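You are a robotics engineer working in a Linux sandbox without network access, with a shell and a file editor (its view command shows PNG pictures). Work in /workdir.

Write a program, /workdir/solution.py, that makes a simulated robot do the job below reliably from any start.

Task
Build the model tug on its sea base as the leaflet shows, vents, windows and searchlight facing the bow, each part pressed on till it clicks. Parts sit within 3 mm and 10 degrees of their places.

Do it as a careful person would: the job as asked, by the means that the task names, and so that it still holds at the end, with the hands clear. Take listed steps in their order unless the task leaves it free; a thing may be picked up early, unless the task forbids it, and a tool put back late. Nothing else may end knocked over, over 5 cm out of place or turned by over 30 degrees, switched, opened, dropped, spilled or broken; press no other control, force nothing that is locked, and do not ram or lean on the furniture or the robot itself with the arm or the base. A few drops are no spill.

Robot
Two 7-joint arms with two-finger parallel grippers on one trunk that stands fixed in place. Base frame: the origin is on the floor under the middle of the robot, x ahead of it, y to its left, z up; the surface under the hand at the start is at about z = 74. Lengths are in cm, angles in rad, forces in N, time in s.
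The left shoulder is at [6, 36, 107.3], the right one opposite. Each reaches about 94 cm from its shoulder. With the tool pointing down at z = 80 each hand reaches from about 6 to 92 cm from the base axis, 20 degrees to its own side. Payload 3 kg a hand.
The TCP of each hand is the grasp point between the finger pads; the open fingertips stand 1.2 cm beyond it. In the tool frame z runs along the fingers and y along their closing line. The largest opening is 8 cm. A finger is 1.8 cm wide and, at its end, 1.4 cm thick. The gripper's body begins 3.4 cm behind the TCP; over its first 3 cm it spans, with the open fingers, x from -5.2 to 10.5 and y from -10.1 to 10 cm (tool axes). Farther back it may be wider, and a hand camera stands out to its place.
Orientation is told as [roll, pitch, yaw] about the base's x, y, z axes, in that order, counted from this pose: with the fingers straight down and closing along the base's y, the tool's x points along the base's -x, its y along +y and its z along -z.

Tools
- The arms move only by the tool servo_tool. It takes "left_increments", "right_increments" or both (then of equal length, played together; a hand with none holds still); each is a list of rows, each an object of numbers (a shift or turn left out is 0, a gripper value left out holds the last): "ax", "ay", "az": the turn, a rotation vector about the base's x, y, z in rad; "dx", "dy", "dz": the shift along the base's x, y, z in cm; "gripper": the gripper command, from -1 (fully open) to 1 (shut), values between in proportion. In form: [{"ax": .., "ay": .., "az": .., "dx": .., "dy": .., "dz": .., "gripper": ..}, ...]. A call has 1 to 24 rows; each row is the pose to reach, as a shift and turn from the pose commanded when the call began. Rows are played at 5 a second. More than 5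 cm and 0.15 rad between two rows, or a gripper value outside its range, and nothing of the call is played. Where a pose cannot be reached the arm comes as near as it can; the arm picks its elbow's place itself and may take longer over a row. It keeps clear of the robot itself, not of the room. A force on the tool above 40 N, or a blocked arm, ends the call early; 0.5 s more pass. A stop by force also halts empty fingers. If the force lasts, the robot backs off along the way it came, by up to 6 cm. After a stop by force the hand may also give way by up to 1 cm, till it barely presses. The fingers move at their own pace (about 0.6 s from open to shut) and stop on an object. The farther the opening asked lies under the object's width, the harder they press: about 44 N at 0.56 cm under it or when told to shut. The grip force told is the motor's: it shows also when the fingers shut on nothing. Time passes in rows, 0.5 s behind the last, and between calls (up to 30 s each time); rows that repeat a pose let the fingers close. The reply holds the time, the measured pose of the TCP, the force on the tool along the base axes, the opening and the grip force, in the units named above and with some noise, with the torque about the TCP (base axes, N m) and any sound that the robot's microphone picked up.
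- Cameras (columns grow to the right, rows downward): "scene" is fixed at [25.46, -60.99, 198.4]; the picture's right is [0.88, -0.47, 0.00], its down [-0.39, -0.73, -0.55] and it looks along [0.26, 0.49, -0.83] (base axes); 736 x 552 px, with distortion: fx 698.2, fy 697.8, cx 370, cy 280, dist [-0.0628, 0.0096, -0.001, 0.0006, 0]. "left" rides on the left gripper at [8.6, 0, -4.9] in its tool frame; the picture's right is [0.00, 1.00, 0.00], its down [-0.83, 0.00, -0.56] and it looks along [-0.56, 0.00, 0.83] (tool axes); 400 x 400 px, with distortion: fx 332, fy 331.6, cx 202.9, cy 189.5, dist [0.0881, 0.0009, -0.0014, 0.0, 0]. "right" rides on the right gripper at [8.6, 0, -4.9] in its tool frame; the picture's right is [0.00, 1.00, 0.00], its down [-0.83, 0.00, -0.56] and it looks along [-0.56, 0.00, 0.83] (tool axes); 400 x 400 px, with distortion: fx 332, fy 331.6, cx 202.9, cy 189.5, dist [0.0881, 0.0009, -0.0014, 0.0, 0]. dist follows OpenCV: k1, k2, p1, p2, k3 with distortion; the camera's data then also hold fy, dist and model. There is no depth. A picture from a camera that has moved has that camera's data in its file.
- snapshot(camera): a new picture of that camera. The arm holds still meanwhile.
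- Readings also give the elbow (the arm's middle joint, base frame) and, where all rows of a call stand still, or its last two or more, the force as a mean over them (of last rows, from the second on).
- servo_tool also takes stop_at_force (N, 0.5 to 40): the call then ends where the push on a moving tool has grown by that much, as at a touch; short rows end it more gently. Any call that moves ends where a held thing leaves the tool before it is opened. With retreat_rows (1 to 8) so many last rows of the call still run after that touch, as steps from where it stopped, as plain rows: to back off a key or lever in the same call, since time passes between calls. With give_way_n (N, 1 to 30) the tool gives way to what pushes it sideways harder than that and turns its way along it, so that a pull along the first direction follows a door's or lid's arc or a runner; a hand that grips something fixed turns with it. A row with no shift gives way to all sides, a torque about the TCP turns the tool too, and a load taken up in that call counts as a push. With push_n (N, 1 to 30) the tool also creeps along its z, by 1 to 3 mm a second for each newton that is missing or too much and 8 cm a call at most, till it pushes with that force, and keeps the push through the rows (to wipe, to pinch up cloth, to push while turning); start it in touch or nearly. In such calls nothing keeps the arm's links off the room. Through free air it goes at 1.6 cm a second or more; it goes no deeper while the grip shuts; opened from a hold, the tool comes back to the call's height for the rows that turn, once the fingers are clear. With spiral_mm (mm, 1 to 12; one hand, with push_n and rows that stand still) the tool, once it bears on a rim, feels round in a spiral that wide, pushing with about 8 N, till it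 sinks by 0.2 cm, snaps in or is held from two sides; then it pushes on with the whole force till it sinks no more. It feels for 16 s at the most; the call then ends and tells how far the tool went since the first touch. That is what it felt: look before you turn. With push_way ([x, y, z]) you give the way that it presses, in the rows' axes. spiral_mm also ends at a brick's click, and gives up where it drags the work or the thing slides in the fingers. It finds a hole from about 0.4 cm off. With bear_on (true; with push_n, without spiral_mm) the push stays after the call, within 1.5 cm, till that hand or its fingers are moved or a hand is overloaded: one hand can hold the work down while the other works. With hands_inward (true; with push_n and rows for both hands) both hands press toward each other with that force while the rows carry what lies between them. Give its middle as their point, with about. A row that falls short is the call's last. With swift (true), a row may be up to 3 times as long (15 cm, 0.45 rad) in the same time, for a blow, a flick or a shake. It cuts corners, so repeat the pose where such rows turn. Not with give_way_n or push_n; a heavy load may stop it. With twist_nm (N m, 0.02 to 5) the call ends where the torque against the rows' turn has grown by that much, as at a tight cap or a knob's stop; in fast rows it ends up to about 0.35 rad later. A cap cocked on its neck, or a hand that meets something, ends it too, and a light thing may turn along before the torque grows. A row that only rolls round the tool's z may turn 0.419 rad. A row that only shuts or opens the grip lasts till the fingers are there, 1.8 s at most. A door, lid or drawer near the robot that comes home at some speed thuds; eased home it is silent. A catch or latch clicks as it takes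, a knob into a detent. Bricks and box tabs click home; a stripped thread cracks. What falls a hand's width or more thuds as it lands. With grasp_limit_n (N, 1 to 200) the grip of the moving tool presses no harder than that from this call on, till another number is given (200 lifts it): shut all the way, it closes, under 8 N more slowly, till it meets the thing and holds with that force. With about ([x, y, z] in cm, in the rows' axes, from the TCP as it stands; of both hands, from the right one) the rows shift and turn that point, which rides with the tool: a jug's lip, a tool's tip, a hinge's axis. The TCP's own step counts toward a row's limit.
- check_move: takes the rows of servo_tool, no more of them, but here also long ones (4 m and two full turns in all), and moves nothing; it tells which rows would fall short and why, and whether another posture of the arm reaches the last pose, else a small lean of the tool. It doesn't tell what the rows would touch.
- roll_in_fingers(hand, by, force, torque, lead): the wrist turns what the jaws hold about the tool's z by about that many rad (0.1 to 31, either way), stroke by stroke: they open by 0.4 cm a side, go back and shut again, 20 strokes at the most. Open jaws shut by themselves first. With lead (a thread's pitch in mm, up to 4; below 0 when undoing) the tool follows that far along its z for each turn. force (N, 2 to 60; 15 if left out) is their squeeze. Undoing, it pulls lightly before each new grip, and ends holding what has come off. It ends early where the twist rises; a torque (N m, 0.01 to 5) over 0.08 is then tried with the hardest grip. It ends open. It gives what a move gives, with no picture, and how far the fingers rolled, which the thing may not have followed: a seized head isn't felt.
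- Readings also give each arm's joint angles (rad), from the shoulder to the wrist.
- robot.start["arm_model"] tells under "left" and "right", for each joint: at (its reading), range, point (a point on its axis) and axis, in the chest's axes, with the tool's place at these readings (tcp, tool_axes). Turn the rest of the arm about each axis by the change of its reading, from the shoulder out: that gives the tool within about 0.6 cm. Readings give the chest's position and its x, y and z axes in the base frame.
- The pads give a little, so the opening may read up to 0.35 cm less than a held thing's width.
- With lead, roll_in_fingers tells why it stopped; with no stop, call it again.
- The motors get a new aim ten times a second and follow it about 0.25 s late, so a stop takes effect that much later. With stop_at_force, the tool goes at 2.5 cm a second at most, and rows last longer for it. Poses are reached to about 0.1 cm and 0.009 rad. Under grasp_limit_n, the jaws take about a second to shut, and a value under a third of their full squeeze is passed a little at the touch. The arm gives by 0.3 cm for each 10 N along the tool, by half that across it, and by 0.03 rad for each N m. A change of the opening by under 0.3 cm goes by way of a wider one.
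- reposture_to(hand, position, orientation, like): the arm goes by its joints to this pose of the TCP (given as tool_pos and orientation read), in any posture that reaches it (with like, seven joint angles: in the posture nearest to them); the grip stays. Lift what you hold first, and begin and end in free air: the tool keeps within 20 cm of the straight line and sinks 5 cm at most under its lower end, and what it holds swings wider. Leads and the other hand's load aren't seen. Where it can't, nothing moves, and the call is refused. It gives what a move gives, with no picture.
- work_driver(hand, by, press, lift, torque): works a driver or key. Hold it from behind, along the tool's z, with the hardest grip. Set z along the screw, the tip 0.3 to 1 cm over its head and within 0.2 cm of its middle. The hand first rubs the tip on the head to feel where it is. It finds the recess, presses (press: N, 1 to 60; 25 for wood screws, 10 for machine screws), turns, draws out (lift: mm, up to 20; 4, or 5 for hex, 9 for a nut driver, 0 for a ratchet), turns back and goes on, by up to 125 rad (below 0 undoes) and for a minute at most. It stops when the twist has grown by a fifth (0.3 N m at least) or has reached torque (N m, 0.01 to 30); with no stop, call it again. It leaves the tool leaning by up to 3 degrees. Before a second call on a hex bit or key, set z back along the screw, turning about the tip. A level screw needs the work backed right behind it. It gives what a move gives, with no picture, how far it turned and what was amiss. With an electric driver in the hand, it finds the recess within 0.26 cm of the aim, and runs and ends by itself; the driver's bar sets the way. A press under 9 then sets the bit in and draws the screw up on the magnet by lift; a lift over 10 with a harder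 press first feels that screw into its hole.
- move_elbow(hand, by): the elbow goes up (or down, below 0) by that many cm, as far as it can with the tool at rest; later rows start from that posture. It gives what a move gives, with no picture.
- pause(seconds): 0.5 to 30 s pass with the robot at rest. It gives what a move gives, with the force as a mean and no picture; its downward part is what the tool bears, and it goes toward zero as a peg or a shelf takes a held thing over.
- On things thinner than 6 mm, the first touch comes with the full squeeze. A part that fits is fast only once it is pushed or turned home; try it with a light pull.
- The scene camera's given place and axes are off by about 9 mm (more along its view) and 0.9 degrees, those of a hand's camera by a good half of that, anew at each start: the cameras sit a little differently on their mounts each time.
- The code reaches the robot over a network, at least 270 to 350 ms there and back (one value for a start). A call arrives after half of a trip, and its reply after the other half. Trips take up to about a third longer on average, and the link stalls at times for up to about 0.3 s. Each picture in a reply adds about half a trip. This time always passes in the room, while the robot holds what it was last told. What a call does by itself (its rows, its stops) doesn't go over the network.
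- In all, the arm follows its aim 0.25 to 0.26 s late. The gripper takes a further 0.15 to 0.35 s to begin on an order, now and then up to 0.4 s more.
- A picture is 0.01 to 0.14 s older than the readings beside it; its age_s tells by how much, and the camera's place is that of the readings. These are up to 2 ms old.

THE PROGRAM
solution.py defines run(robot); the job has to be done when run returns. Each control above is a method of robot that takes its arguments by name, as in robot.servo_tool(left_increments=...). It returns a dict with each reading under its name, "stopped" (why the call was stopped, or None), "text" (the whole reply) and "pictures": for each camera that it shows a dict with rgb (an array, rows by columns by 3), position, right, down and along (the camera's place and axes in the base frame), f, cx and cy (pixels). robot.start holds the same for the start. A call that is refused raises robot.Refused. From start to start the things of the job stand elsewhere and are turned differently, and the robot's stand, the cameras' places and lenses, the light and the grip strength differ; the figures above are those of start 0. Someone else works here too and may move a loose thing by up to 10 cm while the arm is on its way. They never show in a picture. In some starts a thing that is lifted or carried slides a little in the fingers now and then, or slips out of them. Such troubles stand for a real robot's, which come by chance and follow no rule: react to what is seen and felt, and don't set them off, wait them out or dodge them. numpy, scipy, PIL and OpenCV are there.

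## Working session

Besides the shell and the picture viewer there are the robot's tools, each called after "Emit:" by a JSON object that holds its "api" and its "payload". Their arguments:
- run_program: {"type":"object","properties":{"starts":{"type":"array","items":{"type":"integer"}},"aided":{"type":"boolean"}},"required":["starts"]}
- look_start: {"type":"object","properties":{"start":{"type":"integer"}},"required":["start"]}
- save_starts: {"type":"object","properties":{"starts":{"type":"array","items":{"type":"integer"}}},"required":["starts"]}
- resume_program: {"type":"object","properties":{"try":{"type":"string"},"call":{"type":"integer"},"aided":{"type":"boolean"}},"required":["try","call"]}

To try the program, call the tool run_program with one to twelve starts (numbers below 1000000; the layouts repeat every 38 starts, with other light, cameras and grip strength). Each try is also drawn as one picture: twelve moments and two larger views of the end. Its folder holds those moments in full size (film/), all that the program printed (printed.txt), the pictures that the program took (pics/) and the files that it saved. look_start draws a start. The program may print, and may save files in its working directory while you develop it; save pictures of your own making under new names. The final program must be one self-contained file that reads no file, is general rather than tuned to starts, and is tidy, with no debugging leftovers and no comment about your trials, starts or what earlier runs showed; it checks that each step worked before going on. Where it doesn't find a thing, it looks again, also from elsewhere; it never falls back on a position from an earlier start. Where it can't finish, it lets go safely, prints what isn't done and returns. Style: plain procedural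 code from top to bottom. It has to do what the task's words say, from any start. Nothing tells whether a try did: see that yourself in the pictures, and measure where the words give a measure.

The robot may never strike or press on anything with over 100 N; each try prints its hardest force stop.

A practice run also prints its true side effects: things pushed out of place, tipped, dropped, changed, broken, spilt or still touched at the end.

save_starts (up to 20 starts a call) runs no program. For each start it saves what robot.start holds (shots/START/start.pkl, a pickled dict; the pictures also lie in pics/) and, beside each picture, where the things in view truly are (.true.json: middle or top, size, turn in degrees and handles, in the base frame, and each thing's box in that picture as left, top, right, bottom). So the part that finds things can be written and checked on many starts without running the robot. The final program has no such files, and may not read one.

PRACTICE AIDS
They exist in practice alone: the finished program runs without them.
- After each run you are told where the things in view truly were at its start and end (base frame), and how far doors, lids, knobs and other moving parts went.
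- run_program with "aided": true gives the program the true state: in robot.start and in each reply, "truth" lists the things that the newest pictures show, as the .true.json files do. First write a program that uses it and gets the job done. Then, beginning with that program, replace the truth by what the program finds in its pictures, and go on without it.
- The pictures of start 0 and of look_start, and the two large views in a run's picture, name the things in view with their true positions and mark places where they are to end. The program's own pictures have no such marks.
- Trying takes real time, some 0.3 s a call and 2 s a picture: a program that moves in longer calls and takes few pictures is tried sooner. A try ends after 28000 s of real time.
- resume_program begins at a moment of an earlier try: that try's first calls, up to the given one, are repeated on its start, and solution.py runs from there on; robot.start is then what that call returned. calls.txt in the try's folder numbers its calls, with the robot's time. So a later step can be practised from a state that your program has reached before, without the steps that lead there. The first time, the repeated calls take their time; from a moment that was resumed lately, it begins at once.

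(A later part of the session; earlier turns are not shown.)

```bash
cd /workdir; cat src/d_see.py src/e_fit.py; cat dev/tail.py; cat dev/sum.sh dev/tr.sh dev/ed.py
```

```text
# ---------------------------------------------------------------- the hand cameras

def camera_frame(picture):
    u, _, vt = np.linalg.svd(np.array([picture["right"], picture["down"], picture["along"]], float).T)
    return pose_of(picture["position"], u @ vt)


def view_of(hand, picture):
    frame = camera_frame(picture)
    lens = np.array([[picture["f"], 0, picture["cx"]], [0, picture["fy"], picture["cy"]], [0, 0, 1]], float)
    return dict(hand=hand, rgb=np.asarray(picture["rgb"])[..., :3], frame=frame, lens=lens, width=opening(hand),
                dist=np.array(picture["dist"], float), tool=frame @ inverse(rig["mount"][hand]))


def take_view(hand):
    return view_of(hand, note(rig["robot"].snapshot(camera=hand))["pictures"][hand])


def camera_of(view):
    return view["frame"] @ rig["trim"][view["hand"]]


def project(view, points):
    """The pixels of points in the room; what lies far off the camera's axis lands outside the picture."""
    local = carry(inverse(camera_of(view)), points)
    x, y = (np.clip(local[..., i] / np.maximum(local[..., 2], 0.01), -1, 1) for i in (0, 1))
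    k1, k2, p1, p2, k3 = view["dist"]
    r = x * x + y * y
    gain = 1 + r * (k1 + r * (k2 + r * k3))
    bent = np.stack([x * gain + 2 * p1 * x * y + p2 * (r + 2 * x * x),
                     y * gain + 2 * p2 * x * y + p1 * (r + 2 * y * y)], -1)
    return bent * view["lens"].diagonal()[:2] + view["lens"][:2, 2]


def rays_through(view, pixels):
    flat = cv2.undistortPoints(np.reshape(pixels, (-1, 1, 2)).astype(float), view["lens"], view["dist"])[:, 0]
    return unit(np.c_[flat, np.ones(len(flat))] @ camera_of(view)[:3, :3].T)


def on_plane(view, pixels, z):
    origin, rays = camera_of(view)[:3, 3], rays_through(view, pixels)
    return origin + rays * ((z - origin[2]) / np.minimum(rays[:, 2], -0.01))[:, None]


def inside(view, pixels, border=0):
    return ((pixels >= border) & (pixels <= np.array(view["rgb"].shape[1::-1]) - 1 - border)).all(-1)


def aimed_at(hand, target, distance, yaw, pitch=0.0):
    """The tool pose that puts a point in the middle of the hand's picture; pitch makes the view steeper."""
    pose = tool_at((0, 0, 0), yaw, turn(UP * yaw) @ (0, pitch, 0))
    return shifted(pose, target - carry(pose @ rig["mount"][hand], (0, 0, distance)))


# ---------------------------------------------------------------- fitting shapes to pictures
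# A scene is a list of (model, pose) that stand on the table.

def fingers_in(view):
    """The camera's own fingers as a scene, a little larger than they are."""
    solids = [(block(*(box + [[-0.1], [0.1]]).T.ravel()), UNKNOWN) for box in hand_boxes(view["width"])[:6]]
    if "fingers" not in view:
        view["fingers"] = [(make_model(solids), view["tool"])]
    return view["fingers"]


def render(scene, origin, rays):
    """The depth and the colour that each ray meets."""
    nearest, colours = np.full(len(rays), np.inf), np.ones((len(rays), 3))
    for model, pose in scene:
        depth, face = cast(model, pose, origin, rays)
        hit = depth < nearest
        nearest[hit] = depth[hit]
        colours[hit] = lit(model["colours"][face[hit]], model["planes"][face[hit], :3] @ pose[2, :3])
    return nearest, colours


def lit(colours, upward):
    """Colours as they show on faces that look up by so much: the light comes from above and leaves a sheen."""
    return colours * (0.5 + 0.45 * upward.clip(-0.6, 1))[..., None] + 0.3 * upward.clip(0, 1)[..., None]


def visible_edges(model, pose, view, others, spacing=4):
    """Points on the model's edges that show in a view: in its frame, their pixels, normals and colour steps."""
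    origin = camera_of(view)[:3, 3]
    eye, edges, planes = carry(inverse(pose), origin), model["edges"], model["planes"]
    facing = (planes[:, :3] @ eye + planes[:, 3] > 0)[edges[:, 2:]]
    sharp = (planes[edges[:, 2], :3] * planes[edges[:, 3], :3]).sum(1) < 0.8
    edges = edges[facing.any(1) & (sharp | ~facing.all(1))]
    a, b = model["corners"][edges[:, 0]], model["corners"][edges[:, 1]]
    lengths = view["lens"][0, 0] * np.linalg.norm(unit(b - eye) - unit(a - eye), axis=1) + 1e-9
    ends = np.cumsum(lengths)
    spacing = np.clip(ends[-1] / 150, 1.5, spacing)
    places = np.arange(spacing / 2, ends[-1], spacing)
    k = np.searchsorted(ends, places)
    local = b[k] + (a[k] - b[k]) * ((ends[k] - places) / lengths[k])[:, None]
    pixels = project(view, carry(pose, local))
    along = unit(project(view, carry(pose, local + 0.01 * unit(b[k] - a[k]))) - pixels)
    shown = inside(view, pixels, 4)
    local, pixels, normals = local[shown], pixels[shown], along[shown, ::-1] * (-1, 1)
    if len(local) == 0:
        return local, pixels, normals, local
    ways = carry(pose, local) - origin
    rays = np.vstack([unit(ways), rays_through(view, pixels + normals), rays_through(view, pixels - normals)])
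    depth, colours = render([(model, pose), *others, *fingers_in(view)], origin, rays)
    steps = np.subtract(*colours.reshape(3, -1, 3)[1:])
    shown = (depth[:len(ways)] > np.linalg.norm(ways, axis=1) - 0.05) & (np.linalg.norm(steps, axis=1) > 0.25)
    return local[shown], pixels[shown], normals[shown], unit(steps[shown])


def find_edges(view, pixels, normals, steps, reach):
    """How far along its normal each pixel's colour step truly lies, and how clear it is (0 to 1)."""
    offsets = np.arange(-reach - 1, reach + 1.01, 0.5)
    image, profile = view["rgb"].astype(np.float32), 0
    for aside in (-1, 0, 1):
        spots = (pixels + aside * normals[:, ::-1] * (1, -1))[:, None] + offsets[:, None] * normals[:, None]
        profile = profile + cv2.remap(image, spots.astype(np.float32), None, cv2.INTER_CUBIC,
                                      borderMode=cv2.BORDER_REPLICATE) / 3
    slope = ((profile[:, 2:] - profile[:, :-2]) * steps[:, None]).sum(2)
    if view.get("either_way"):
        slope = np.abs(slope)
    before, here, after, offsets = slope[:, :-2], slope[:, 1:-1], slope[:, 2:], offsets[2:-2]
    scores = np.where((here >= after) & (here > before), here * np.exp(-0.8 * (offsets / reach) ** 2), 0)
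    best = np.arange(len(scores)), scores.argmax(1)
    bend = np.minimum(before - 2 * here + after, -1e-6)[best]
    clear = np.clip(scores[best] / 12, 0, 1) * (scores[best] > 3)
    return offsets[best[1]] + np.clip(0.25 * (before - after)[best] / bend, -0.5, 0.5), clear


def nudge(values):
    return pose_of(values[:3], turn(values[3:]))


# How far a pose may be off, along and about three axes.
ON_TABLE = (3, 3, 1e-4, 1e-5, 1e-5, 0.5)
ANYHOW = (1, 1, 0.4, 0.15, 0.15, 0.3)


def fit_pose(model, pose, views, others=(), reaches=(6, 3, 2), doubt=ON_TABLE, axes=np.eye(3), trimmed=()):
    """Moves a pose till the model's edges lie on those in the views, and with it the trimmed hands' cameras.
    doubt tells how far it may be off along and about the axes. Gives the pose and the share of edges that fit."""
    pivot = pose_of(carry(pose, model["middle"]), axes)
    scale = np.r_[doubt, [1, 1, 1, 0.015, 0.015, 0.015] * len(trimmed)]
    trims, values = dict(rig["trim"]), np.zeros(len(scale))

    def apply(values):
        changes = (values * scale).reshape(-1, 6)
        rig["trim"].update({hand: trims[hand] @ nudge(change) for hand, change in zip(trimmed, changes[1:])})
        return pivot @ nudge(changes[0]) @ inverse(pivot) @ pose

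    def misses(values, found):
        moved = apply(values)
        return np.concatenate([((project(view, carry(moved, local)) - goal) * normals).sum(1)
                               for view, local, goal, normals, _ in found])

    for reach in reaches:
        found = []
        for view in views:
            local, pixels, normals, steps = visible_edges(model, apply(values), view, others)
            if len(local):
                offsets, clear = find_edges(view, pixels, normals, steps, reach)
                found.append((view, local, pixels + offsets[:, None] * normals, normals, clear))
        if not found:
            return pose, 0.0
        clear, miss = np.concatenate([entry[4] for entry in found]), misses(values, found)
        slopes = np.array([(misses(values + step, found) - miss) / 1e-3 for step in 1e-3 * np.eye(len(scale))]).T
        step, left = np.zeros(len(scale)), miss
        for softness in (reach / 2, reach / 3, reach / 4, reach / 4):
            weighted = slopes.T * (0.2 * clear / (1 + (left / softness) ** 2))
            step = -np.linalg.solve(weighted @ slopes + np.eye(len(scale)), weighted @ miss + values)
            left = miss + slopes @ step
        values = values + step
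    return apply(values), float(np.mean((np.abs(left) < 1.3) & (clear > 0)))


# ================================================================ development only
import pickle as _pk, time as _time, traceback as _tb, sys as _sys
np.set_printoptions(precision=2, suppress=True, linewidth=200)
_LOG, _TXT, _DEPTH, _TRUTH, _N = [], [], [0], {}, [0]
_KIND = {'model sea base': 'base', 'model hull': 'hull', 'deckhouse': 'deckhouse', 'wheelhouse': 'wheelhouse', 'wheelhouse roof': 'roof', 'cowl vent': 'vent', 'model smokestack': 'smokestack', 'lifeboat': 'lifeboat', 'model winch': 'winch', 'model mast': 'mast', 'model buoy': 'buoy'}
def _say(*a): _TXT.append(f"{_N[0]:3d} {_T[0]:5.0f} " + " " * _DEPTH[0] + " ".join(str(x) for x in a))
_T = [0.0]
def _p(pose): return "None" if pose is None else f"{pose[:3, 3]} y{np.degrees(yaw_of(pose)):.1f} t{np.degrees(tilt_of(pose)):.1f}"
def _tool(h, pose): c = coordinates(h, pose); return f"{c[:3]} y{np.degrees(c[3]):.0f} l{np.degrees(c[4:6]).round(0)}"
def _true(kind, pose):
    ts = [t for t in _TRUTH.get("now") or [] if _KIND.get(t["name"]) == kind]
    if not ts or pose is None: return ""
    m = carry(pose, MODELS[kind]["middle"]); t = min(ts, key=lambda t: np.linalg.norm(m - t["centre"])); n = SYMMETRY.get(kind, 1)
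    return f"| err {m - t['centre']} y{np.degrees(wrap(n * (yaw_of(pose) - np.radians(t['yaw']))) / n):.1f} tilt {t['tilt']}"
class _Robot:
    def __init__(s, r): s.r = r; s.start = r.start; s.Refused = r.Refused
    def __getattr__(s, name):
        def call(**kw):
            _N[0] += 1
            if _T[0] > _LIMIT: raise TimeoutError("dev limit")
            out = getattr(s.r, name)(**kw)
            _T[0] = out.get("time_s", _T[0])
            if name == "snapshot":
                _TRUTH["now"] = out.get("truth")
                if "heard" in out["text"]: _say("  > snapshot", out["text"][:200])
            if name != "snapshot":
                extra = [l[:150] for l in out["text"].split("\n") if not l.startswith(("left", "right", "time", "chest", "stops so"))]
                h = "left" if "left_increments" in kw or kw.get("hand") == "left" else "right"
                opts = {k: v for k, v in kw.items() if "increments" not in k and k not in ("push_way", "give_way_n", "like", "position", "orientation")}
                extra = [l for l in extra if not l.startswith("hardest")]
                if extra or out.get("stopped"):
                    _say("  >", name[:5], h[0], opts, out.get(h + "_tool_pos"), "F", out.get(h + "_wrist_force"), "w", out.get(h + "_gripper_width"), out.get("stopped") or "", extra)
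            return out
        return call
def _state():
    return dict(base=job.get("base"), leaflet=job.get("leaflet"), built=len(STEPS) - len(job["loose"]), parts=list(job["built"]),
                loose=[{k: v for k, v in p.items() if k != "views"} for p in job["loose"]])
_take = take_view
def take_view(hand):
    v = _take(hand); f = _sys._getframe(2); tag = []
    while f and len(tag) < 3:
        if f.f_code.co_name not in ("look", "wrapped", "look_from", "<listcomp>"): tag.append(f.f_code.co_name)
        f = f.f_back
    _LOG.append(dict(v, tag=" ".join(tag[:1]), call=_N[0], truth=_TRUTH.get("now"), state=_state(), q=rig["reading"][hand + "_joint angles"])); v["n"] = len(_LOG) - 1
    return v
def _wrap(name, before=None, after=None):
    if name not in globals(): return
    fn = globals()[name]
    def wrapped(*a, **k):
        if before: _say(name, before(*a, **k))
        _DEPTH[0] += 1
        try: out = fn(*a, **k)
        finally: _DEPTH[0] -= 1
        if after:
            text = after(out, *a, **k)
            if text is not None: _say(name, "->", text)
        return out
    globals()[name] = wrapped
_SH = [0, 0]
_wrap("fit_pose", after=lambda o, *a, **k: _SH.__setitem__(0, round(o[1], 2)))
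_wrap("settle", after=lambda o, *a, **k: _SH.__setitem__(1, round(o[0], 2)))
_wrap("search", after=lambda o, kind, *a, **k: f"{kind} " + " ".join(f"{c:.2f}{p[:3, 3].round(0)}t{np.degrees(tilt_of(p)):.0f}" for c, p in o[:3]))
_wrap("calibrate", after=lambda o, v: f"{_p(o)} {[(rig['trim'][h][:3, 3], turn_vector(rig['trim'][h]) * 100) for h in HANDS]}")
_wrap("find_leaflet", after=lambda o, *a: _p(o))
_wrap("fit_part", before=lambda kind, *a: f"=========== {kind}", after=lambda o, *a: o)
_wrap("seek", before=lambda part: part["kind"], after=lambda o, part: f"{_p(part['pose'])} {_true(part['kind'], part['pose'])}")
_wrap("grasp", before=lambda part, o, *a: f"{_p(part['pose'])} {o['hand']} cost {o['cost']:.1f} w{o['width']:.2f} {_tool(o['hand'], part['pose'] @ o['grip'])}", after=lambda r, part, o, *a: None if r else f"False w{opening(o['hand'])}")
_wrap("plan_drag", after=lambda o, *a: _p(o))
_wrap("calibrate_closely", after=lambda o, v: f"{_SH[0]} {_p(job['base'])} {_true('base', job['base'])} {[(rig['trim'][h][:3, 3], turn_vector(rig['trim'][h]) * 100) for h in HANDS]}")
_wrap("touch", after=lambda o, kind, *a: f"{kind} {o if o is None else round(o, 2)} open {open_joints()}")
_wrap("find_boat", after=lambda o, *a: f"{o} {_SH[0]} {_p(job['base'])}")
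_wrap("line_up", after=lambda o, h, part: None if o and part["kind"] not in LONG else f"{o} share {_SH[0]}")
_wrap("plan_rest", after=lambda o, *a: _p(o))
_wrap("recheck", after=lambda o, part, v: f"{o} #{v['n']} share {_SH[0]} cert {_SH[1]} {_p(part['pose'])} {_true(part['kind'], part['pose'])}")
_wrap("fit_pose", after=lambda o, *a, **k: _SH.append(round(o[1], 2)))
_wrap("refit_held", after=lambda o, part, v, d: f"#{v['n']} share {_SH[-3:] if d is SLIDING else _SH[0]} w{opening(v['hand'])} {part['held'][:3, 3]} {_true(part['kind'], v['tool'] @ part['held'])}")
_wrap("refit_boat", after=lambda o, vs, *a: f"{o} #{[v['n'] for v in vs]} share {_SH[0]} {_p(job['base'])} {_true('base', job['base'])}")
_wrap("socket_yaw", after=lambda o, part, v, pose: f"#{v['n']} {o if o is None else np.degrees(o).round(1)}")
_wrap("travel", after=lambda o, h, g, *a, **k: None if o else f"FAILED {h} {_tool(h, g)} at {_tool(h, tool_pose(h))}")
_wrap("move", after=lambda o, h, *g, **k: None if o else f"short {h} {_tool(h, g[-1])} at {_tool(h, tool_pose(h))} q {np.array(rig['reading'][h + '_joint angles'])}")
_wrap("press_on", before=lambda h, part, place: "to " + _tool(h, job["base"] @ place @ inverse(part["held"])), after=lambda o, *a: o)
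_wrap("put_down", before=lambda h, part: part["kind"])
_wrap("best_release", after=lambda o, *a: f"cost {o[0]:.1f} lean {np.degrees(tilt_of(o[1][:3, :3] @ TOOL_DOWN)):.0f} fall {o[2]:.1f} lands {np.degrees(tilt_of(o[3])):.0f}" if _sys._getframe(2).f_code.co_name == "put_down" else None)
_wrap("push_down", after=lambda o, h, f: f"{f} z{tool_pose(h)[2, 3]:.2f} {tool_pose(h)[:2, 3]} F{rig['reading'][h + '_wrist_force']} open {open_joints()}")
for _name in globals().get("_EXTRA", ()): _wrap(_name, after=lambda o, *a, **k: o)
# dev drops: the fingers are opened once while a part of these kinds is carried
_lift = pick_up
def pick_up(part, plan):
    ok = _lift(part, plan)
    if ok and _DROPS.get(part["kind"]):
        h = plan["hand"]; how = _DROPS[part["kind"]].pop(0); rng = np.random.default_rng(int(abs(tool_pose(h)[0, 3]) * 100))
        xy = carry(job["base"], how[1])[:2] if len(how) > 1 else plan_rest(h, part, *best_release(part["kind"], part["held"], part["width"])[1::2])[:2, 3]
        travel(h, tool_at((*xy, 74 + how[0]), rng.uniform(-1, 1), (*rng.uniform(-0.5, 0.5, 2), 0)))
        set_opening(h, 8); set_opening(h, 0); _say("DEV DROP", part["kind"]); return False
    return ok
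_run = run
def run(robot):
    try: _run(_Robot(robot))
    except Exception: _say(_tb.format_exc()); print("CRASH")
    finally:
        open("trace.txt", "w").write("\n".join(_TXT) + "\n")
        _pk.dump(dict(log=_LOG, start={k: v for k, v in robot.start.items()}, mount=rig["mount"], trim=rig["trim"], others=job.get("others"), bare=job.get("bare"), foreign=job.get("foreign")), open("log.pkl", "wb"))
        print("heard", rig["heard"].count("snap"), "snap", rig["heard"].count("pop"), "pop")
#!/bin/bash
# sum.sh RUN: one line per part: time, grasps, pushes, touches, put-downs, seeks, pops
for d in runs/$1_start*; do echo "## $d $(tail -2 $d/printed.txt | tr '\n' ' ' | cut -c1-120)"; awk '
/=========== /{if(k)out(); k=$NF; t0=$2; g=p=to=pd=s=po=f=0} {t=$2>0?$2+0:t}
/ grasp \[/{g++} /push_down ->/{p++} /touch ->/{to++} / put_down /{pd++} / seek [a-z]/{s++} /heard:.*pop/{po++} /FAILED|short|above 40|blocked/{f++}
function out(){printf "%s %ds g%d p%d", substr(k,1,5), t-t0, g, p; if(to)printf " t%d",to; if(pd)printf " D%d",pd; if(s)printf " S%d",s; if(po)printf " POP%d",po; if(f)printf " F%d",f; printf " | "}
END{out(); print ""}' <(grep -v "^ *File\|^    [a-z]\|Error" $d/trace.txt); done
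#!/bin/bash
# tr.sh RUN FROM_PATTERN COUNT : compact trace
awk -v p="$2" 'index($0,p){f=1} f' runs/$1/trace.txt | sed -e 's/  */ /g' -e "s/'push_n': //; s/ 0* *\]/]/g; s/\[ /[/g; s/the commanded pose is now the measured one//g; s/stopped in row [0-9]* ([a-z]* hand): //g; s/refit_//; s/ -> / /; s/ \[\]$//" | cut -c1-${4:-150} | head -${3:-30}
def sub(name, old, new, count=1):
    path=f'/workdir/{name}' if '/' in name else f'/workdir/src/{name}.py'; s=open(path).read()
    assert s.count(old)==count, (name, s.count(old), old[:60])
    open(path,'w').write(s.replace(old,new))
```

```bash
cd /workdir; cat src/f_room.py; ls runs dev
```

```text
# ---------------------------------------------------------------- what stands on the table

TONES = np.float32([[1 / 3, 1, 0], [1 / 3, -1, 1], [1 / 3, 0, -1]])


def read_table(view):
    """Adds a view's tones (brightness and two hues, all as logs against the table's) and its bare table."""
    logs = np.log(cv2.GaussianBlur(view["rgb"].astype(np.float32), (0, 0), 0.8) + 6)
    tones = logs @ TONES
    soft = cv2.GaussianBlur(logs, (0, 0), 1.0)
    smooth = np.hypot(cv2.Sobel(soft, -1, 1, 0), cv2.Sobel(soft, -1, 0, 1)).max(2) / 8 < 0.028
    rows, columns = smooth.shape
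    pixels = np.mgrid[0:rows:4, 0:columns:4][::-1].reshape(2, -1).T
    own = render(fingers_in(view), camera_of(view)[:3, 3], rays_through(view, pixels))[0] < np.inf
    view["hidden"] = cv2.resize(cv2.dilate(own.reshape(rows // 4, -1).astype(np.uint8), np.ones((5, 5))),
                                (columns, rows)) > 0
    grey = smooth & ~view["hidden"] & (np.abs(tones[..., 1:] + 0.08).max(2) < 0.2)
    spots = on_plane(view, pixels, TABLE_Z)
    usual = grey[::4, ::4].ravel() & (np.abs(spots[:, :2] - (62, 0)) < (26, 34)).all(1)
    if usual.sum() > 150:
        rig["table"][view["hand"]] = np.median(tones[::4, ::4].reshape(-1, 3)[usual], axis=0)
    view["tones"] = tones = tones - rig["table"].get(view["hand"], np.median(tones[grey], axis=0))
    like = grey & (np.abs(tones[..., 1:]).max(2) < 0.09) & (np.abs(tones[..., 0] - 0.1) < 0.9)
    _, patches, stats, _ = cv2.connectedComponentsWithStats(cv2.erode(like.astype(np.uint8), np.ones((3, 3))))
    large = stats[:, cv2.CC_STAT_AREA] > (8 * view["lens"][0, 0] / (camera_of(view)[2, 3] - TABLE_Z)) ** 2
    view["bare"] = large[patches] & (patches > 0)
    return view


CELL = 0.3
TABLE_FRONT = 40  # nearer than this the robot's own shade and body get into the pictures
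GRID = np.moveaxis(np.mgrid[34:104:CELL, -58:58:CELL], 0, -1)


def sample(view, key, points):
    """A view's map at the pixels of some points, and which of them the view shows."""
    pixels = project(view, points)
    shown = inside(view, pixels, 1)
    columns, rows = np.moveaxis(np.where(shown[..., None], pixels + 0.5, 0).astype(int), -1, 0)
    return view[key][rows, columns], shown & ~view["hidden"][rows, columns]


def at_height(places, z):
    return np.concatenate([places, np.full((*places.shape[:-1], 1), z)], -1)


def guess_base(views, closing=1.5):
    """The sea base's rough pose, bow either way, from where the views see blue at the sea's height.
    Gaps in the blue are closed up to the given width."""
    blue, seen = np.zeros((2, *GRID.shape[:2]))
    for view in views:
        tones, shown = sample(view, "tones", at_height(GRID, TABLE_Z + 2.4))
        blue, seen = blue + (shown & (tones[..., 1] < -0.1)), seen + shown
    sea = cv2.blur((blue > 0.5 * np.maximum(seen, 2)).astype(np.float32), (5, 5)) > 0.5
    sea = cv2.morphologyEx(sea.astype(np.uint8), cv2.MORPH_CLOSE, np.ones((int(closing / CELL),) * 2))
    count, patches, stats, _ = cv2.connectedComponentsWithStats(sea)
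    if count < 2 or stats[1:, cv2.CC_STAT_AREA].max() * CELL ** 2 < 200:
        return None
    places = GRID[patches == 1 + stats[1:, cv2.CC_STAT_AREA].argmax()]
    way = np.linalg.eigh(np.cov(places.T))[1][:, 1]
    return upright(*places.mean(0), TABLE_Z, np.arctan2(way[1], way[0]))


def carve(views, points):
    """Which points no view looks through to the bare table, and how many views show each."""
    free, seen = np.zeros(points.shape[:-1], bool), np.zeros(points.shape[:-1], int)
    for view in views:
        bare, shown = sample(view, "bare", points)
        free, seen = free | (bare & shown), seen + shown
    return ~free & (seen > 0), seen


def covered(scene, places, margin):
    """Which places on the table lie under the things of a scene."""
    under = np.zeros(places.shape[:-1], bool)
    for model, pose in scene:
        sides = ConvexHull(carry(pose, model["corners"])[:, :2]).equations
        near = np.linalg.norm(places - carry(pose, model["middle"])[:2], axis=-1) < model["radius"] + margin
        under[near] |= (places[near] @ sides[:, :2].T + sides[:, 2]).max(1) < margin
    return under


def skin_of(model, count):
    """Points spread over a model's outside, and the faces that they lie on."""
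    chance, points, faces = np.random.default_rng(0), [], []
    for way in unit(block(-1, 1, -1, 1, -0.8, 0.8)):
        origin = model["middle"] + 5 * model["radius"] * way
        rays = unit(chance.uniform(model["low"], model["high"], (count, 3)) - origin)
        depth, face = cast(model, np.eye(4), origin, rays)
        points.extend(origin + rays[face >= 0] * depth[face >= 0, None])
        faces.extend(face[face >= 0])
    chosen = chance.permutation(len(points))[:count]
    return np.array(points)[chosen], np.array(faces)[chosen]


def alike(tones, colours):
    """How well tones in a picture match expected colours, from 0 to 1."""
    return np.exp(-0.5 * (((tones - np.log(colours + 0.02) @ TONES) / (0.42, 0.17, 0.2)) ** 2).sum(-1))


def likeness(model, pose, views, others):
    """How well the views show a thing in its colours at a pose, with bare table round it; from 0 to 1."""
    inner, outer = [0.0], [0.5]
    for view in views:
        outline = project(view, carry(pose, model["corners"]))
        low, high = outline.min(0) - 8, outline.max(0) + 8
        pixels = np.mgrid[low[0]:high[0]:44j, low[1]:high[1]:44j].reshape(2, -1).T.round().astype(int)
        pixels = pixels[inside(view, pixels)]
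        pixels = pixels[~view["hidden"][pixels[:, 1], pixels[:, 0]]]
        if len(pixels):
            origin, rays = camera_of(view)[:3, 3], rays_through(view, pixels)
            (depth, colours), behind = render([(model, pose)], origin, rays), render(others, origin, rays)[0]
            tones = view["tones"][pixels[:, 1], pixels[:, 0]]
            match = alike(tones, colours)
            inner.extend(match[depth < behind])
            outer.extend(np.abs(tones[np.isinf(depth) & np.isinf(behind), 1:]).max(1) < 0.1)
    return np.mean(inner) * (0.5 + 0.5 * np.mean(outer))


def views_of(model, pose, views, most):
    """The views that show a thing from nearest."""
    middle = carry(pose, model["middle"])
    showing = [view for view in views if sample(view, "bare", middle)[1]]
    return sorted(showing, key=lambda view: np.linalg.norm(camera_of(view)[:3, 3] - middle))[:most]


def rough_poses(model, stance, yaws, places, views):
    """For each place, the yaw at which the model's colours show best in the views, and how well."""
    points, faces = skin_of(model, 110)
    normals = model["planes"][faces, :3] @ stance[:3, :3].T
    points, colours = carry(stance, points), lit(model["colours"][faces], normals[:, 2])
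    scores, counts = np.zeros((2, len(yaws), len(places)))
    for view in views:
        shown = np.flatnonzero(sample(view, "bare", places)[1])
        eye = camera_of(view)[:3, 3] - places[shown]
        for i, yaw in enumerate(yaws if len(shown) else ()):
            facing = unit(eye) @ turn(UP * yaw) @ normals.T > 0.25
            kept = facing.any(0)
            tones, seen = sample(view, "tones", places[shown, None] + points[kept] @ turn(UP * yaw).T)
            seen &= facing[:, kept]
            scores[i, shown] += (alike(tones, colours[kept]) * seen).sum(1)
            counts[i, shown] += seen.sum(1)
    scores /= counts + 25
    return scores.max(0), yaws[scores.argmax(0)]


def strange_on_boat(views, scene):
    """The top of the scene's first thing under the grid, and where the views show other colours than its own."""
    ground, under, eye = at_height(GRID, TABLE_Z), covered(scene[:1], GRID, 0), scene[0][1][:3, 3] + 1e4 * UP
    ground[under, 2] = np.maximum(TABLE_Z, eye[2] - cast(*scene[0], eye, unit(ground[under] - eye))[0])
    points, votes, seen = ground[under] + 0.6 * UP, 0, 0
    for view in views:
        origin = camera_of(view)[:3, 3]
        depth, colours = render(scene, origin, unit(points - origin))
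        tones, shown = sample(view, "tones", points)
        shown &= depth > np.linalg.norm(points - origin, axis=1)
        votes, seen = votes + shown * (alike(tones, colours) < 0.3), seen + shown
    under[under] = votes > 0.6 * seen
    return ground, cv2.morphologyEx(under.astype(np.uint8), cv2.MORPH_CLOSE, np.ones((3, 3))) > 0


def search(kind, views, others, fallen=None):
    """Where the views show a part, as (certainty, pose), the best first. It is taken to stand on the table, unless
    a mask tells where it may have fallen; then the boat, the first of the other things, is searched too."""
    model, found, anyhow = MODELS[kind], [], fallen is not None
    ground, taken = strange_on_boat(views, others) if anyhow else (at_height(GRID, TABLE_Z), False)
    taken = taken | carve(views, at_height(GRID, TABLE_Z + 0.6))[0] & ~covered(others, GRID, 0.8)
    depth = cv2.distanceTransform(taken.astype(np.uint8), cv2.DIST_L2, 3) * CELL
    for stance in stances_of(kind) if anyhow else [np.eye(4)]:
        corners = carry(stance, model["corners"])
        size = np.array(cv2.minAreaRect(np.float32(corners[corners[:, 2] < 4, :2]))[1])
        radius = int((np.hypot(*size) / 2 + 1.8) / CELL)
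        ring = cv2.circle(np.zeros((2 * radius + 1, 2 * radius + 1)), (radius, radius), radius, 1)
        alone = 1 - cv2.filter2D(taken.astype(float), -1, ring / ring.sum())
        likely = (depth > 0.3 * min(*size, corners[:, 2].max())) & (alone > 0.55)
        if tilt_of(stance):
            likely &= fallen
        if size.min() > 3:
            likely[::2], likely[:, ::2] = False, False
        places, yaws = ground[likely], np.arange(0, 2 * np.pi, min(1.6 / size.max(), 0.8))
        scores = rough_poses(model, stance, yaws[::4], places, views)[0] * alone[likely]
        kept = np.argsort(-scores)[:150]
        scores, best = rough_poses(model, stance, yaws, places[kept], views)
        places, scores = places[kept], scores * alone[likely][kept]
        for _ in range(2 if tilt_of(stance) else 4):
            if scores.max(initial=0) > 0.1:
                k = scores.argmax()
                found.append(settle(kind, upright(*places[k], best[k]) @ stance, views, others, anyhow))
                scores[np.linalg.norm(places - places[k], axis=1) < 2] = 0
    return sorted(found, key=first, reverse=True)


def find_leaflet(views, others):
    """The pose of the leaflet's stand: a wide block at the back, with bare table before and beside it."""
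    taken, seen = carve(views, at_height(GRID, TABLE_Z + 0.6))
    ahead, aside = np.mgrid[-40:41, -84:85] * CELL
    block_part = (ahead > -0.8) & (np.abs(aside) < 22.8)
    border = (ahead > -3) & ~block_part
    evidence = np.where((seen > 0) & ~covered(others, GRID, 0.8), 2.0 * taken - 1, 0)
    scores = cv2.filter2D(evidence, -1, block_part / block_part.sum() - border / border.sum(),
                          borderType=cv2.BORDER_CONSTANT)
    if scores.max() < 1:
        return None
    x, y = GRID.reshape(-1, 2)[scores.argmax()]
    views = [view for view in views if sample(view, "bare", np.array([x, y, TABLE_Z + 4]))[1]]
    # Things that stand close before it look like a part of its block, so its front may lie farther back.
    fits = [fit_pose(MODELS["leaflet"], upright(x + back, y, TABLE_Z, 0), views, others, (6, 3, 2))
            for back in np.arange(-0.5, 10, 0.8)]
    return max(fits, key=second)[0]


def other_things(views, known):
    """Points that fill whatever else may stand on the table."""
    taken = carve(views, at_height(GRID, TABLE_Z + 0.6))[0] & (GRID[..., 0] > TABLE_FRONT)
    taken = cv2.morphologyEx(taken.astype(np.uint8), cv2.MORPH_OPEN, np.ones((3, 3))) > 0
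    places = GRID[::3, ::3][taken[::3, ::3] & ~covered(known, GRID[::3, ::3], 2.5)]
    columns = np.stack([at_height(places, TABLE_Z + z) for z in np.arange(2.5, 21, 1.2)])
    filled, seen = carve(views, columns)
    return columns[np.logical_and.accumulate(filled | (seen == 0))]


def settle(kind, pose, views, others, anyhow=False):
    """Fits a loose part to the views, trying it turned as well, and if asked also tilted: (certainty, pose)."""
    model, fits = MODELS[kind], []
    views = views_of(model, pose, views, 5)
    foot = shifted(np.eye(4), carry(pose, model["middle"]))
    for quarter in LOOKALIKES.get(kind, (0,)):
        turned = foot @ upright(0, 0, 0, quarter * np.pi / 2) @ inverse(foot) @ pose
        fitted, share = fit_pose(model, turned, views, others, (18, 9, 4, 2) if model["radius"] > 6 else (8, 4, 2))
        fits.append((share * likeness(model, fitted, views, others), fitted))
    if anyhow:
        fitted, share = fit_pose(model, max(fits, key=first)[1], views, others, (8, 5, 3, 2), ANYHOW)
        fitted = shifted(fitted, UP * max(0, TABLE_Z - carry(fitted, model["corners"])[:, 2].min()))
        fits.append((0.82 * share * likeness(model, fitted, views, others), fitted))
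    return max(fits, key=first)
dev:
cal0.py
cal13_left.npy
cal13_right.npy
crops.py
e1.py
e2.py
e3.py
e4.py
e5.py
e6.py
ed.py
explib.py
fit.pkl
fitm.py
kin0.py
mk.py
o.png
off.py
ortho.py
overview.py
picks.pkl
pmodels.py
s1.py
sheet.py
sum.sh
t0.py
t1.py
t10.py
t11.py
t12.py
t13.py
t14.py
t15.py
t16.py
t17.py
t18.py
t2.py
t20.py
t21.py
t22.py
t23.py
t24.py
t25.py
t26.py
t27.py
t3.py
t4.py
t5.py
t6.py
t7.py
t8.py
t9.py
tail.py
tr.sh
x1.py
xh.py

runs:
002_start1
003_start13
004_start13
005_start13
006_start13
007_start13
008_start13
009_start0
009_start11
009_start16
009_start3
009_start5
009_start8
010_start11
010_start16
010_start3
010_start5
011_start11
012_start11
013_start11
014_start11
015_start11
016_start11
017_start11
018_start11
019_start0
019_start1
019_start13
019_start16
019_start2
019_start3
019_start4
019_start5
019_start6
019_start7
020_start0
020_start1
020_start7
021_start0
022_start0
023_start0
024_start0
025_start0
026_start0
027_start0
028_start0
029_start1
029_start11
029_start16
029_start2
029_start3
029_start5
029_start6
029_start7
030_start0
031_start6
032_start2
033_start6
034_start2
```

```bash
cd /workdir; dev/sum.sh 029; cat solution.py | head -60; dev/tr.sh 029_start3 "=====" 30 200
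```

```text
## runs/029_start1 heard 11 snap 0 pop 
hull 54s g1 p1 | deckh 55s g1 p1 | vent 82s g2 p3 t1 F1 | vent 44s g1 p1 | lifeb 204s g2 p2 D1 S1 | smoke 82s g1 p1 | wheel 41s g1 p1 | roof 104s g2 p2 t1 D1 | mast 47s g1 p1 | winch 50s g1 p1 | buoy 77s g1 p1 | 
## runs/029_start11 heard 16 snap 5 pop 
hull 158s g2 p3 D1 | deckh 59s g1 p2 | vent 44s g1 p1 | vent 188s g2 p3 t2 D1 POP3 F30 | lifeb 94s g1 p4 t3 POP1 | smoke 82s g1 p1 | wheel 83s g1 p3 t2 POP1 | roof 57s g1 p1 t1 | mast 46s g1 p1 | winch 46s g1 p1 | buoy 71s g1 p1 | 
## runs/029_start16 Not done: a joint has not clicked. heard 13 snap 3 pop 
hull 162s g2 p1 S1 | deckh 150s g2 p4 t2 D1 POP1 | vent 63s g1 p3 | vent 161s g1 p10 t3 POP1 | lifeb 113s g2 p3 S1 | smoke 90s g1 p1 | wheel 53s g1 p1 | roof 333s g2 p15 t14 D1 POP1 F1 | mast 67s g1 p3 | winch 46s g1 p1 | buoy 384s g1 p21 t20 F2 | 
## runs/029_start2 heard 12 snap 1 pop 
hull 56s g1 p1 | deckh 42s g1 p1 | vent 44s g1 p1 | vent 139s g2 p5 t3 D1 POP1 | lifeb 77s g2 p2 D1 | smoke 79s g1 p1 | wheel 95s g2 p2 D1 | roof 53s g1 p1 t1 | mast 41s g1 p1 | winch 88s g2 p2 D1 | buoy 66s g1 p1 | 
## runs/029_start3 Not done: hull, deckhouse, port vent, starboard vent, lifeboat, smokestack, wheelhouse, roof, mast, winch, buoy heard 0 
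hull 6s g0 p0 F6 | 
## runs/029_start5 heard 11 snap 0 pop 
hull 59s g1 p1 | deckh 47s g1 p1 | vent 47s g1 p1 | vent 77s g1 p5 | lifeb 95s g2 p1 S1 | smoke 91s g1 p1 | wheel 45s g1 p1 | roof 55s g1 p1 t1 | mast 51s g1 p1 | winch 36s g1 p1 | buoy 142s g2 p2 D1 | 
## runs/029_start6 Not done: a joint has not clicked. heard 14 snap 4 pop 
hull 68s g1 p1 | deckh 47s g1 p1 | vent 66s g1 p2 t1 POP1 | vent 98s g2 p2 D1 | lifeb 42s g1 p1 | smoke 89s g1 p1 | wheel 44s g1 p1 | roof 306s g1 p14 t14 POP1 | mast 45s g1 p1 | winch 43s g1 p1 | buoy 425s g1 p21 t20 POP1 | 
## runs/029_start7 heard 11 snap 0 pop 
hull 52s g1 p1 | deckh 52s g1 p1 | vent 49s g1 p1 | vent 129s g1 p1 S1 | lifeb 45s g1 p1 | smoke 78s g1 p1 | wheel 42s g1 p1 | roof 53s g1 p1 t1 | mast 42s g1 p1 | winch 39s g1 p1 | buoy 74s g1 p1 | 
import numpy as np
def mk(robot,h):
    def go(tag,n=3,g=None,ramp=False,**kw):
        row={k:kw.pop(k) for k in list(kw) if k in('dx','dy','dz','ax','ay','az')}
        rows=[{k:v*(min(1,(i+1)/(n-2)) if ramp else 1) for k,v in row.items()} for i in range(n)]
        if g is not None: rows=[dict(r,gripper=g) for r in rows]
        if 'push_n' in kw: kw['push_way']=[0,0,-1]
        try: r=robot.servo_tool(**{h+'_increments':rows},**kw)
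        except robot.Refused as e: print(tag,'refused',e); return None,''
        hd=[l for l in r['text'].split('\n') if l.startswith('heard')]
        print(tag,r[h+'_tool_pos'],np.round(np.degrees(r[h+'_orientation']),1),'F',r[h+'_wrist_force'],'T',r[h+'_torque'],r[h+'_gripper_width'],hd or '',(r['stopped'] or '')[:60])
        return r,' '.join(hd)
    return go
def heights(robot,h='left'):
    r=robot.snapshot(camera=h); print('   Z',[(t['name'][-9:],t['centre'][2],t['tilt']) for t in r['truth'] if any(k in t['name'] for k in('wheel','hull','deckh'))])
def brief(robot,h):
    def go(tag,n=3,g=None,ramp=False,quiet=False,**kw):
        row={k:kw.pop(k) for k in list(kw) if k in('dx','dy','dz','ax','ay','az')}
        rows=[{k:v*(min(1,(i+1)/(n-2)) if ramp else 1) for k,v in row.items()} for i in range(n)]
        if g is not None: rows=[dict(r,gripper=g) for r in rows]
        if 'push_n' in kw: kw['push_way']=[0,0,-1]
        r=robot.servo_tool(**{h+'_increments':rows},**kw)
        hd=' '.join(l[6:] for l in r['text'].split('\n') if l.startswith('heard'))
        line=f"{tag} z{r[h+'_tool_pos'][2]} F{r[h+'_wrist_force']} T{r[h+'_torque']}".replace(', ',' ')
        if hd and quiet and go.last: print('  prev',go.last)
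        if hd or not quiet: print(line,hd); go.last=None
        else: go.last=line
        return r,hd
    go.last=None
    return go
def goto(robot,h,go,p,g=None):
    r=robot.servo_tool(**{h+'_increments':[{}]*2})
    d=np.array(p)-r[h+'_tool_pos']; n=int(np.linalg.norm(d)/2)+3
    return go('goto',n,g=g,ramp=True,quiet=True,dx=float(d[0]),dy=float(d[1]),dz=float(d[2]))
def tools(robot,h):
    go=brief(robot,h)
    def press(top,tag='down',step=0.1):
        for k in range(40):
            r,hd=go(tag,4,dz=-step,quiet=True)
            if r[h+'_wrist_force'][2]>top or 'pop' in hd: break
        print('top',go.last)
    def touch(tag,x,y,z,top=3):
        goto(robot,h,go,(x,y,90),g=1); goto(robot,h,go,(x,y,z+1.2+0.35)); press(top,tag); goto(robot,h,go,(x,y,90))
    return go,press,touch
def run(robot):
    h='right'; go=brief(robot,h); p=np.array(robot.start[h+'_tool_pos'])
    x,y,z=(50.04,0.75,83.55) if p[0]<55 else (62.49,0.27,83.42)
    for dx,dy in ((0,0),(0,-.15),(.15,0),(-.15,0),(0,.15),(.15,-.15),(-.15,-.15)):
        go('up',4,dz=0.4,quiet=True); goto(robot,h,go,(x+dx,y+dy,z+1))
        for k in range(2): r,hd=go('push',10,push_n=3,give_way_n=1,quiet=True)
        if r[h+'_tool_pos'][2]<z+0.2: break
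    print('on',r[h+'_tool_pos'])
    for limit,w in ((200,2.35),(200,2.35),(200,1.8),(200,1.8),(12,2.35),(12,2.35),(12,1.8),(12,1.8)):
        go('shut',4,g=1,grasp_limit_n=limit,quiet=True)
        r,hd=go('push',10,push_n=3,give_way_n=1,quiet=True)
        r,hd=go(f'{limit} open {w}',2,g=1-w/4)
        r,hd=go('rest',2,quiet=True)
        if r[h+'_wrist_force'][2]>1.8: print('   still',go.last, r[h+'_gripper_width'])
 48 140 fit_part =========== hull
 49 143 move short left [65.85 -16.15 105.] y6 l[-0. 0.] at [65.73 -15.98 101.2] y6 l[-0. 0.] q [0.72 1.09 -0.02 0.51 0.02 1.55 0.81]
 49 143 travel FAILED left [38. 44. 105.] y-52 l[0. 0.] at [65.73 -15.98 101.2] y6 l[-0. 0.]
 49 143 boat False #[] share 0.0 [66.87 -9.1 74.] y-86.6 t0.0 | err [-0.07 0.01 0.05] y0.4 tilt 0
 50 144 move short left [65.73 -15.98 105.] y6 l[-0. 0.] at [65.62 -15.97 102.] y6 l[-0. 0.] q [0.72 1.08 -0.03 0.5 0.03 1.56 0.81]
 50 144 travel FAILED left [38. 44. 105.] y-52 l[0. 0.] at [65.62 -15.97 102.] y6 l[-0. 0.]
 51 146 move short left [65.62 -15.97 105.] y6 l[-0. 0.] at [65.44 -15.72 103.84] y6 l[-0. -0.] q [0.72 1.11 -0.03 0.41 0.03 1.62 0.81]
 51 146 travel FAILED left [38. 44. 105.] y-52 l[0. 0.] at [65.44 -15.72 103.84] y6 l[-0. -0.]
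 51 146 find_boat False 0.0 [66.87 -9.1 74.] y-86.6 t0.0
 51 146 fit_part False
```

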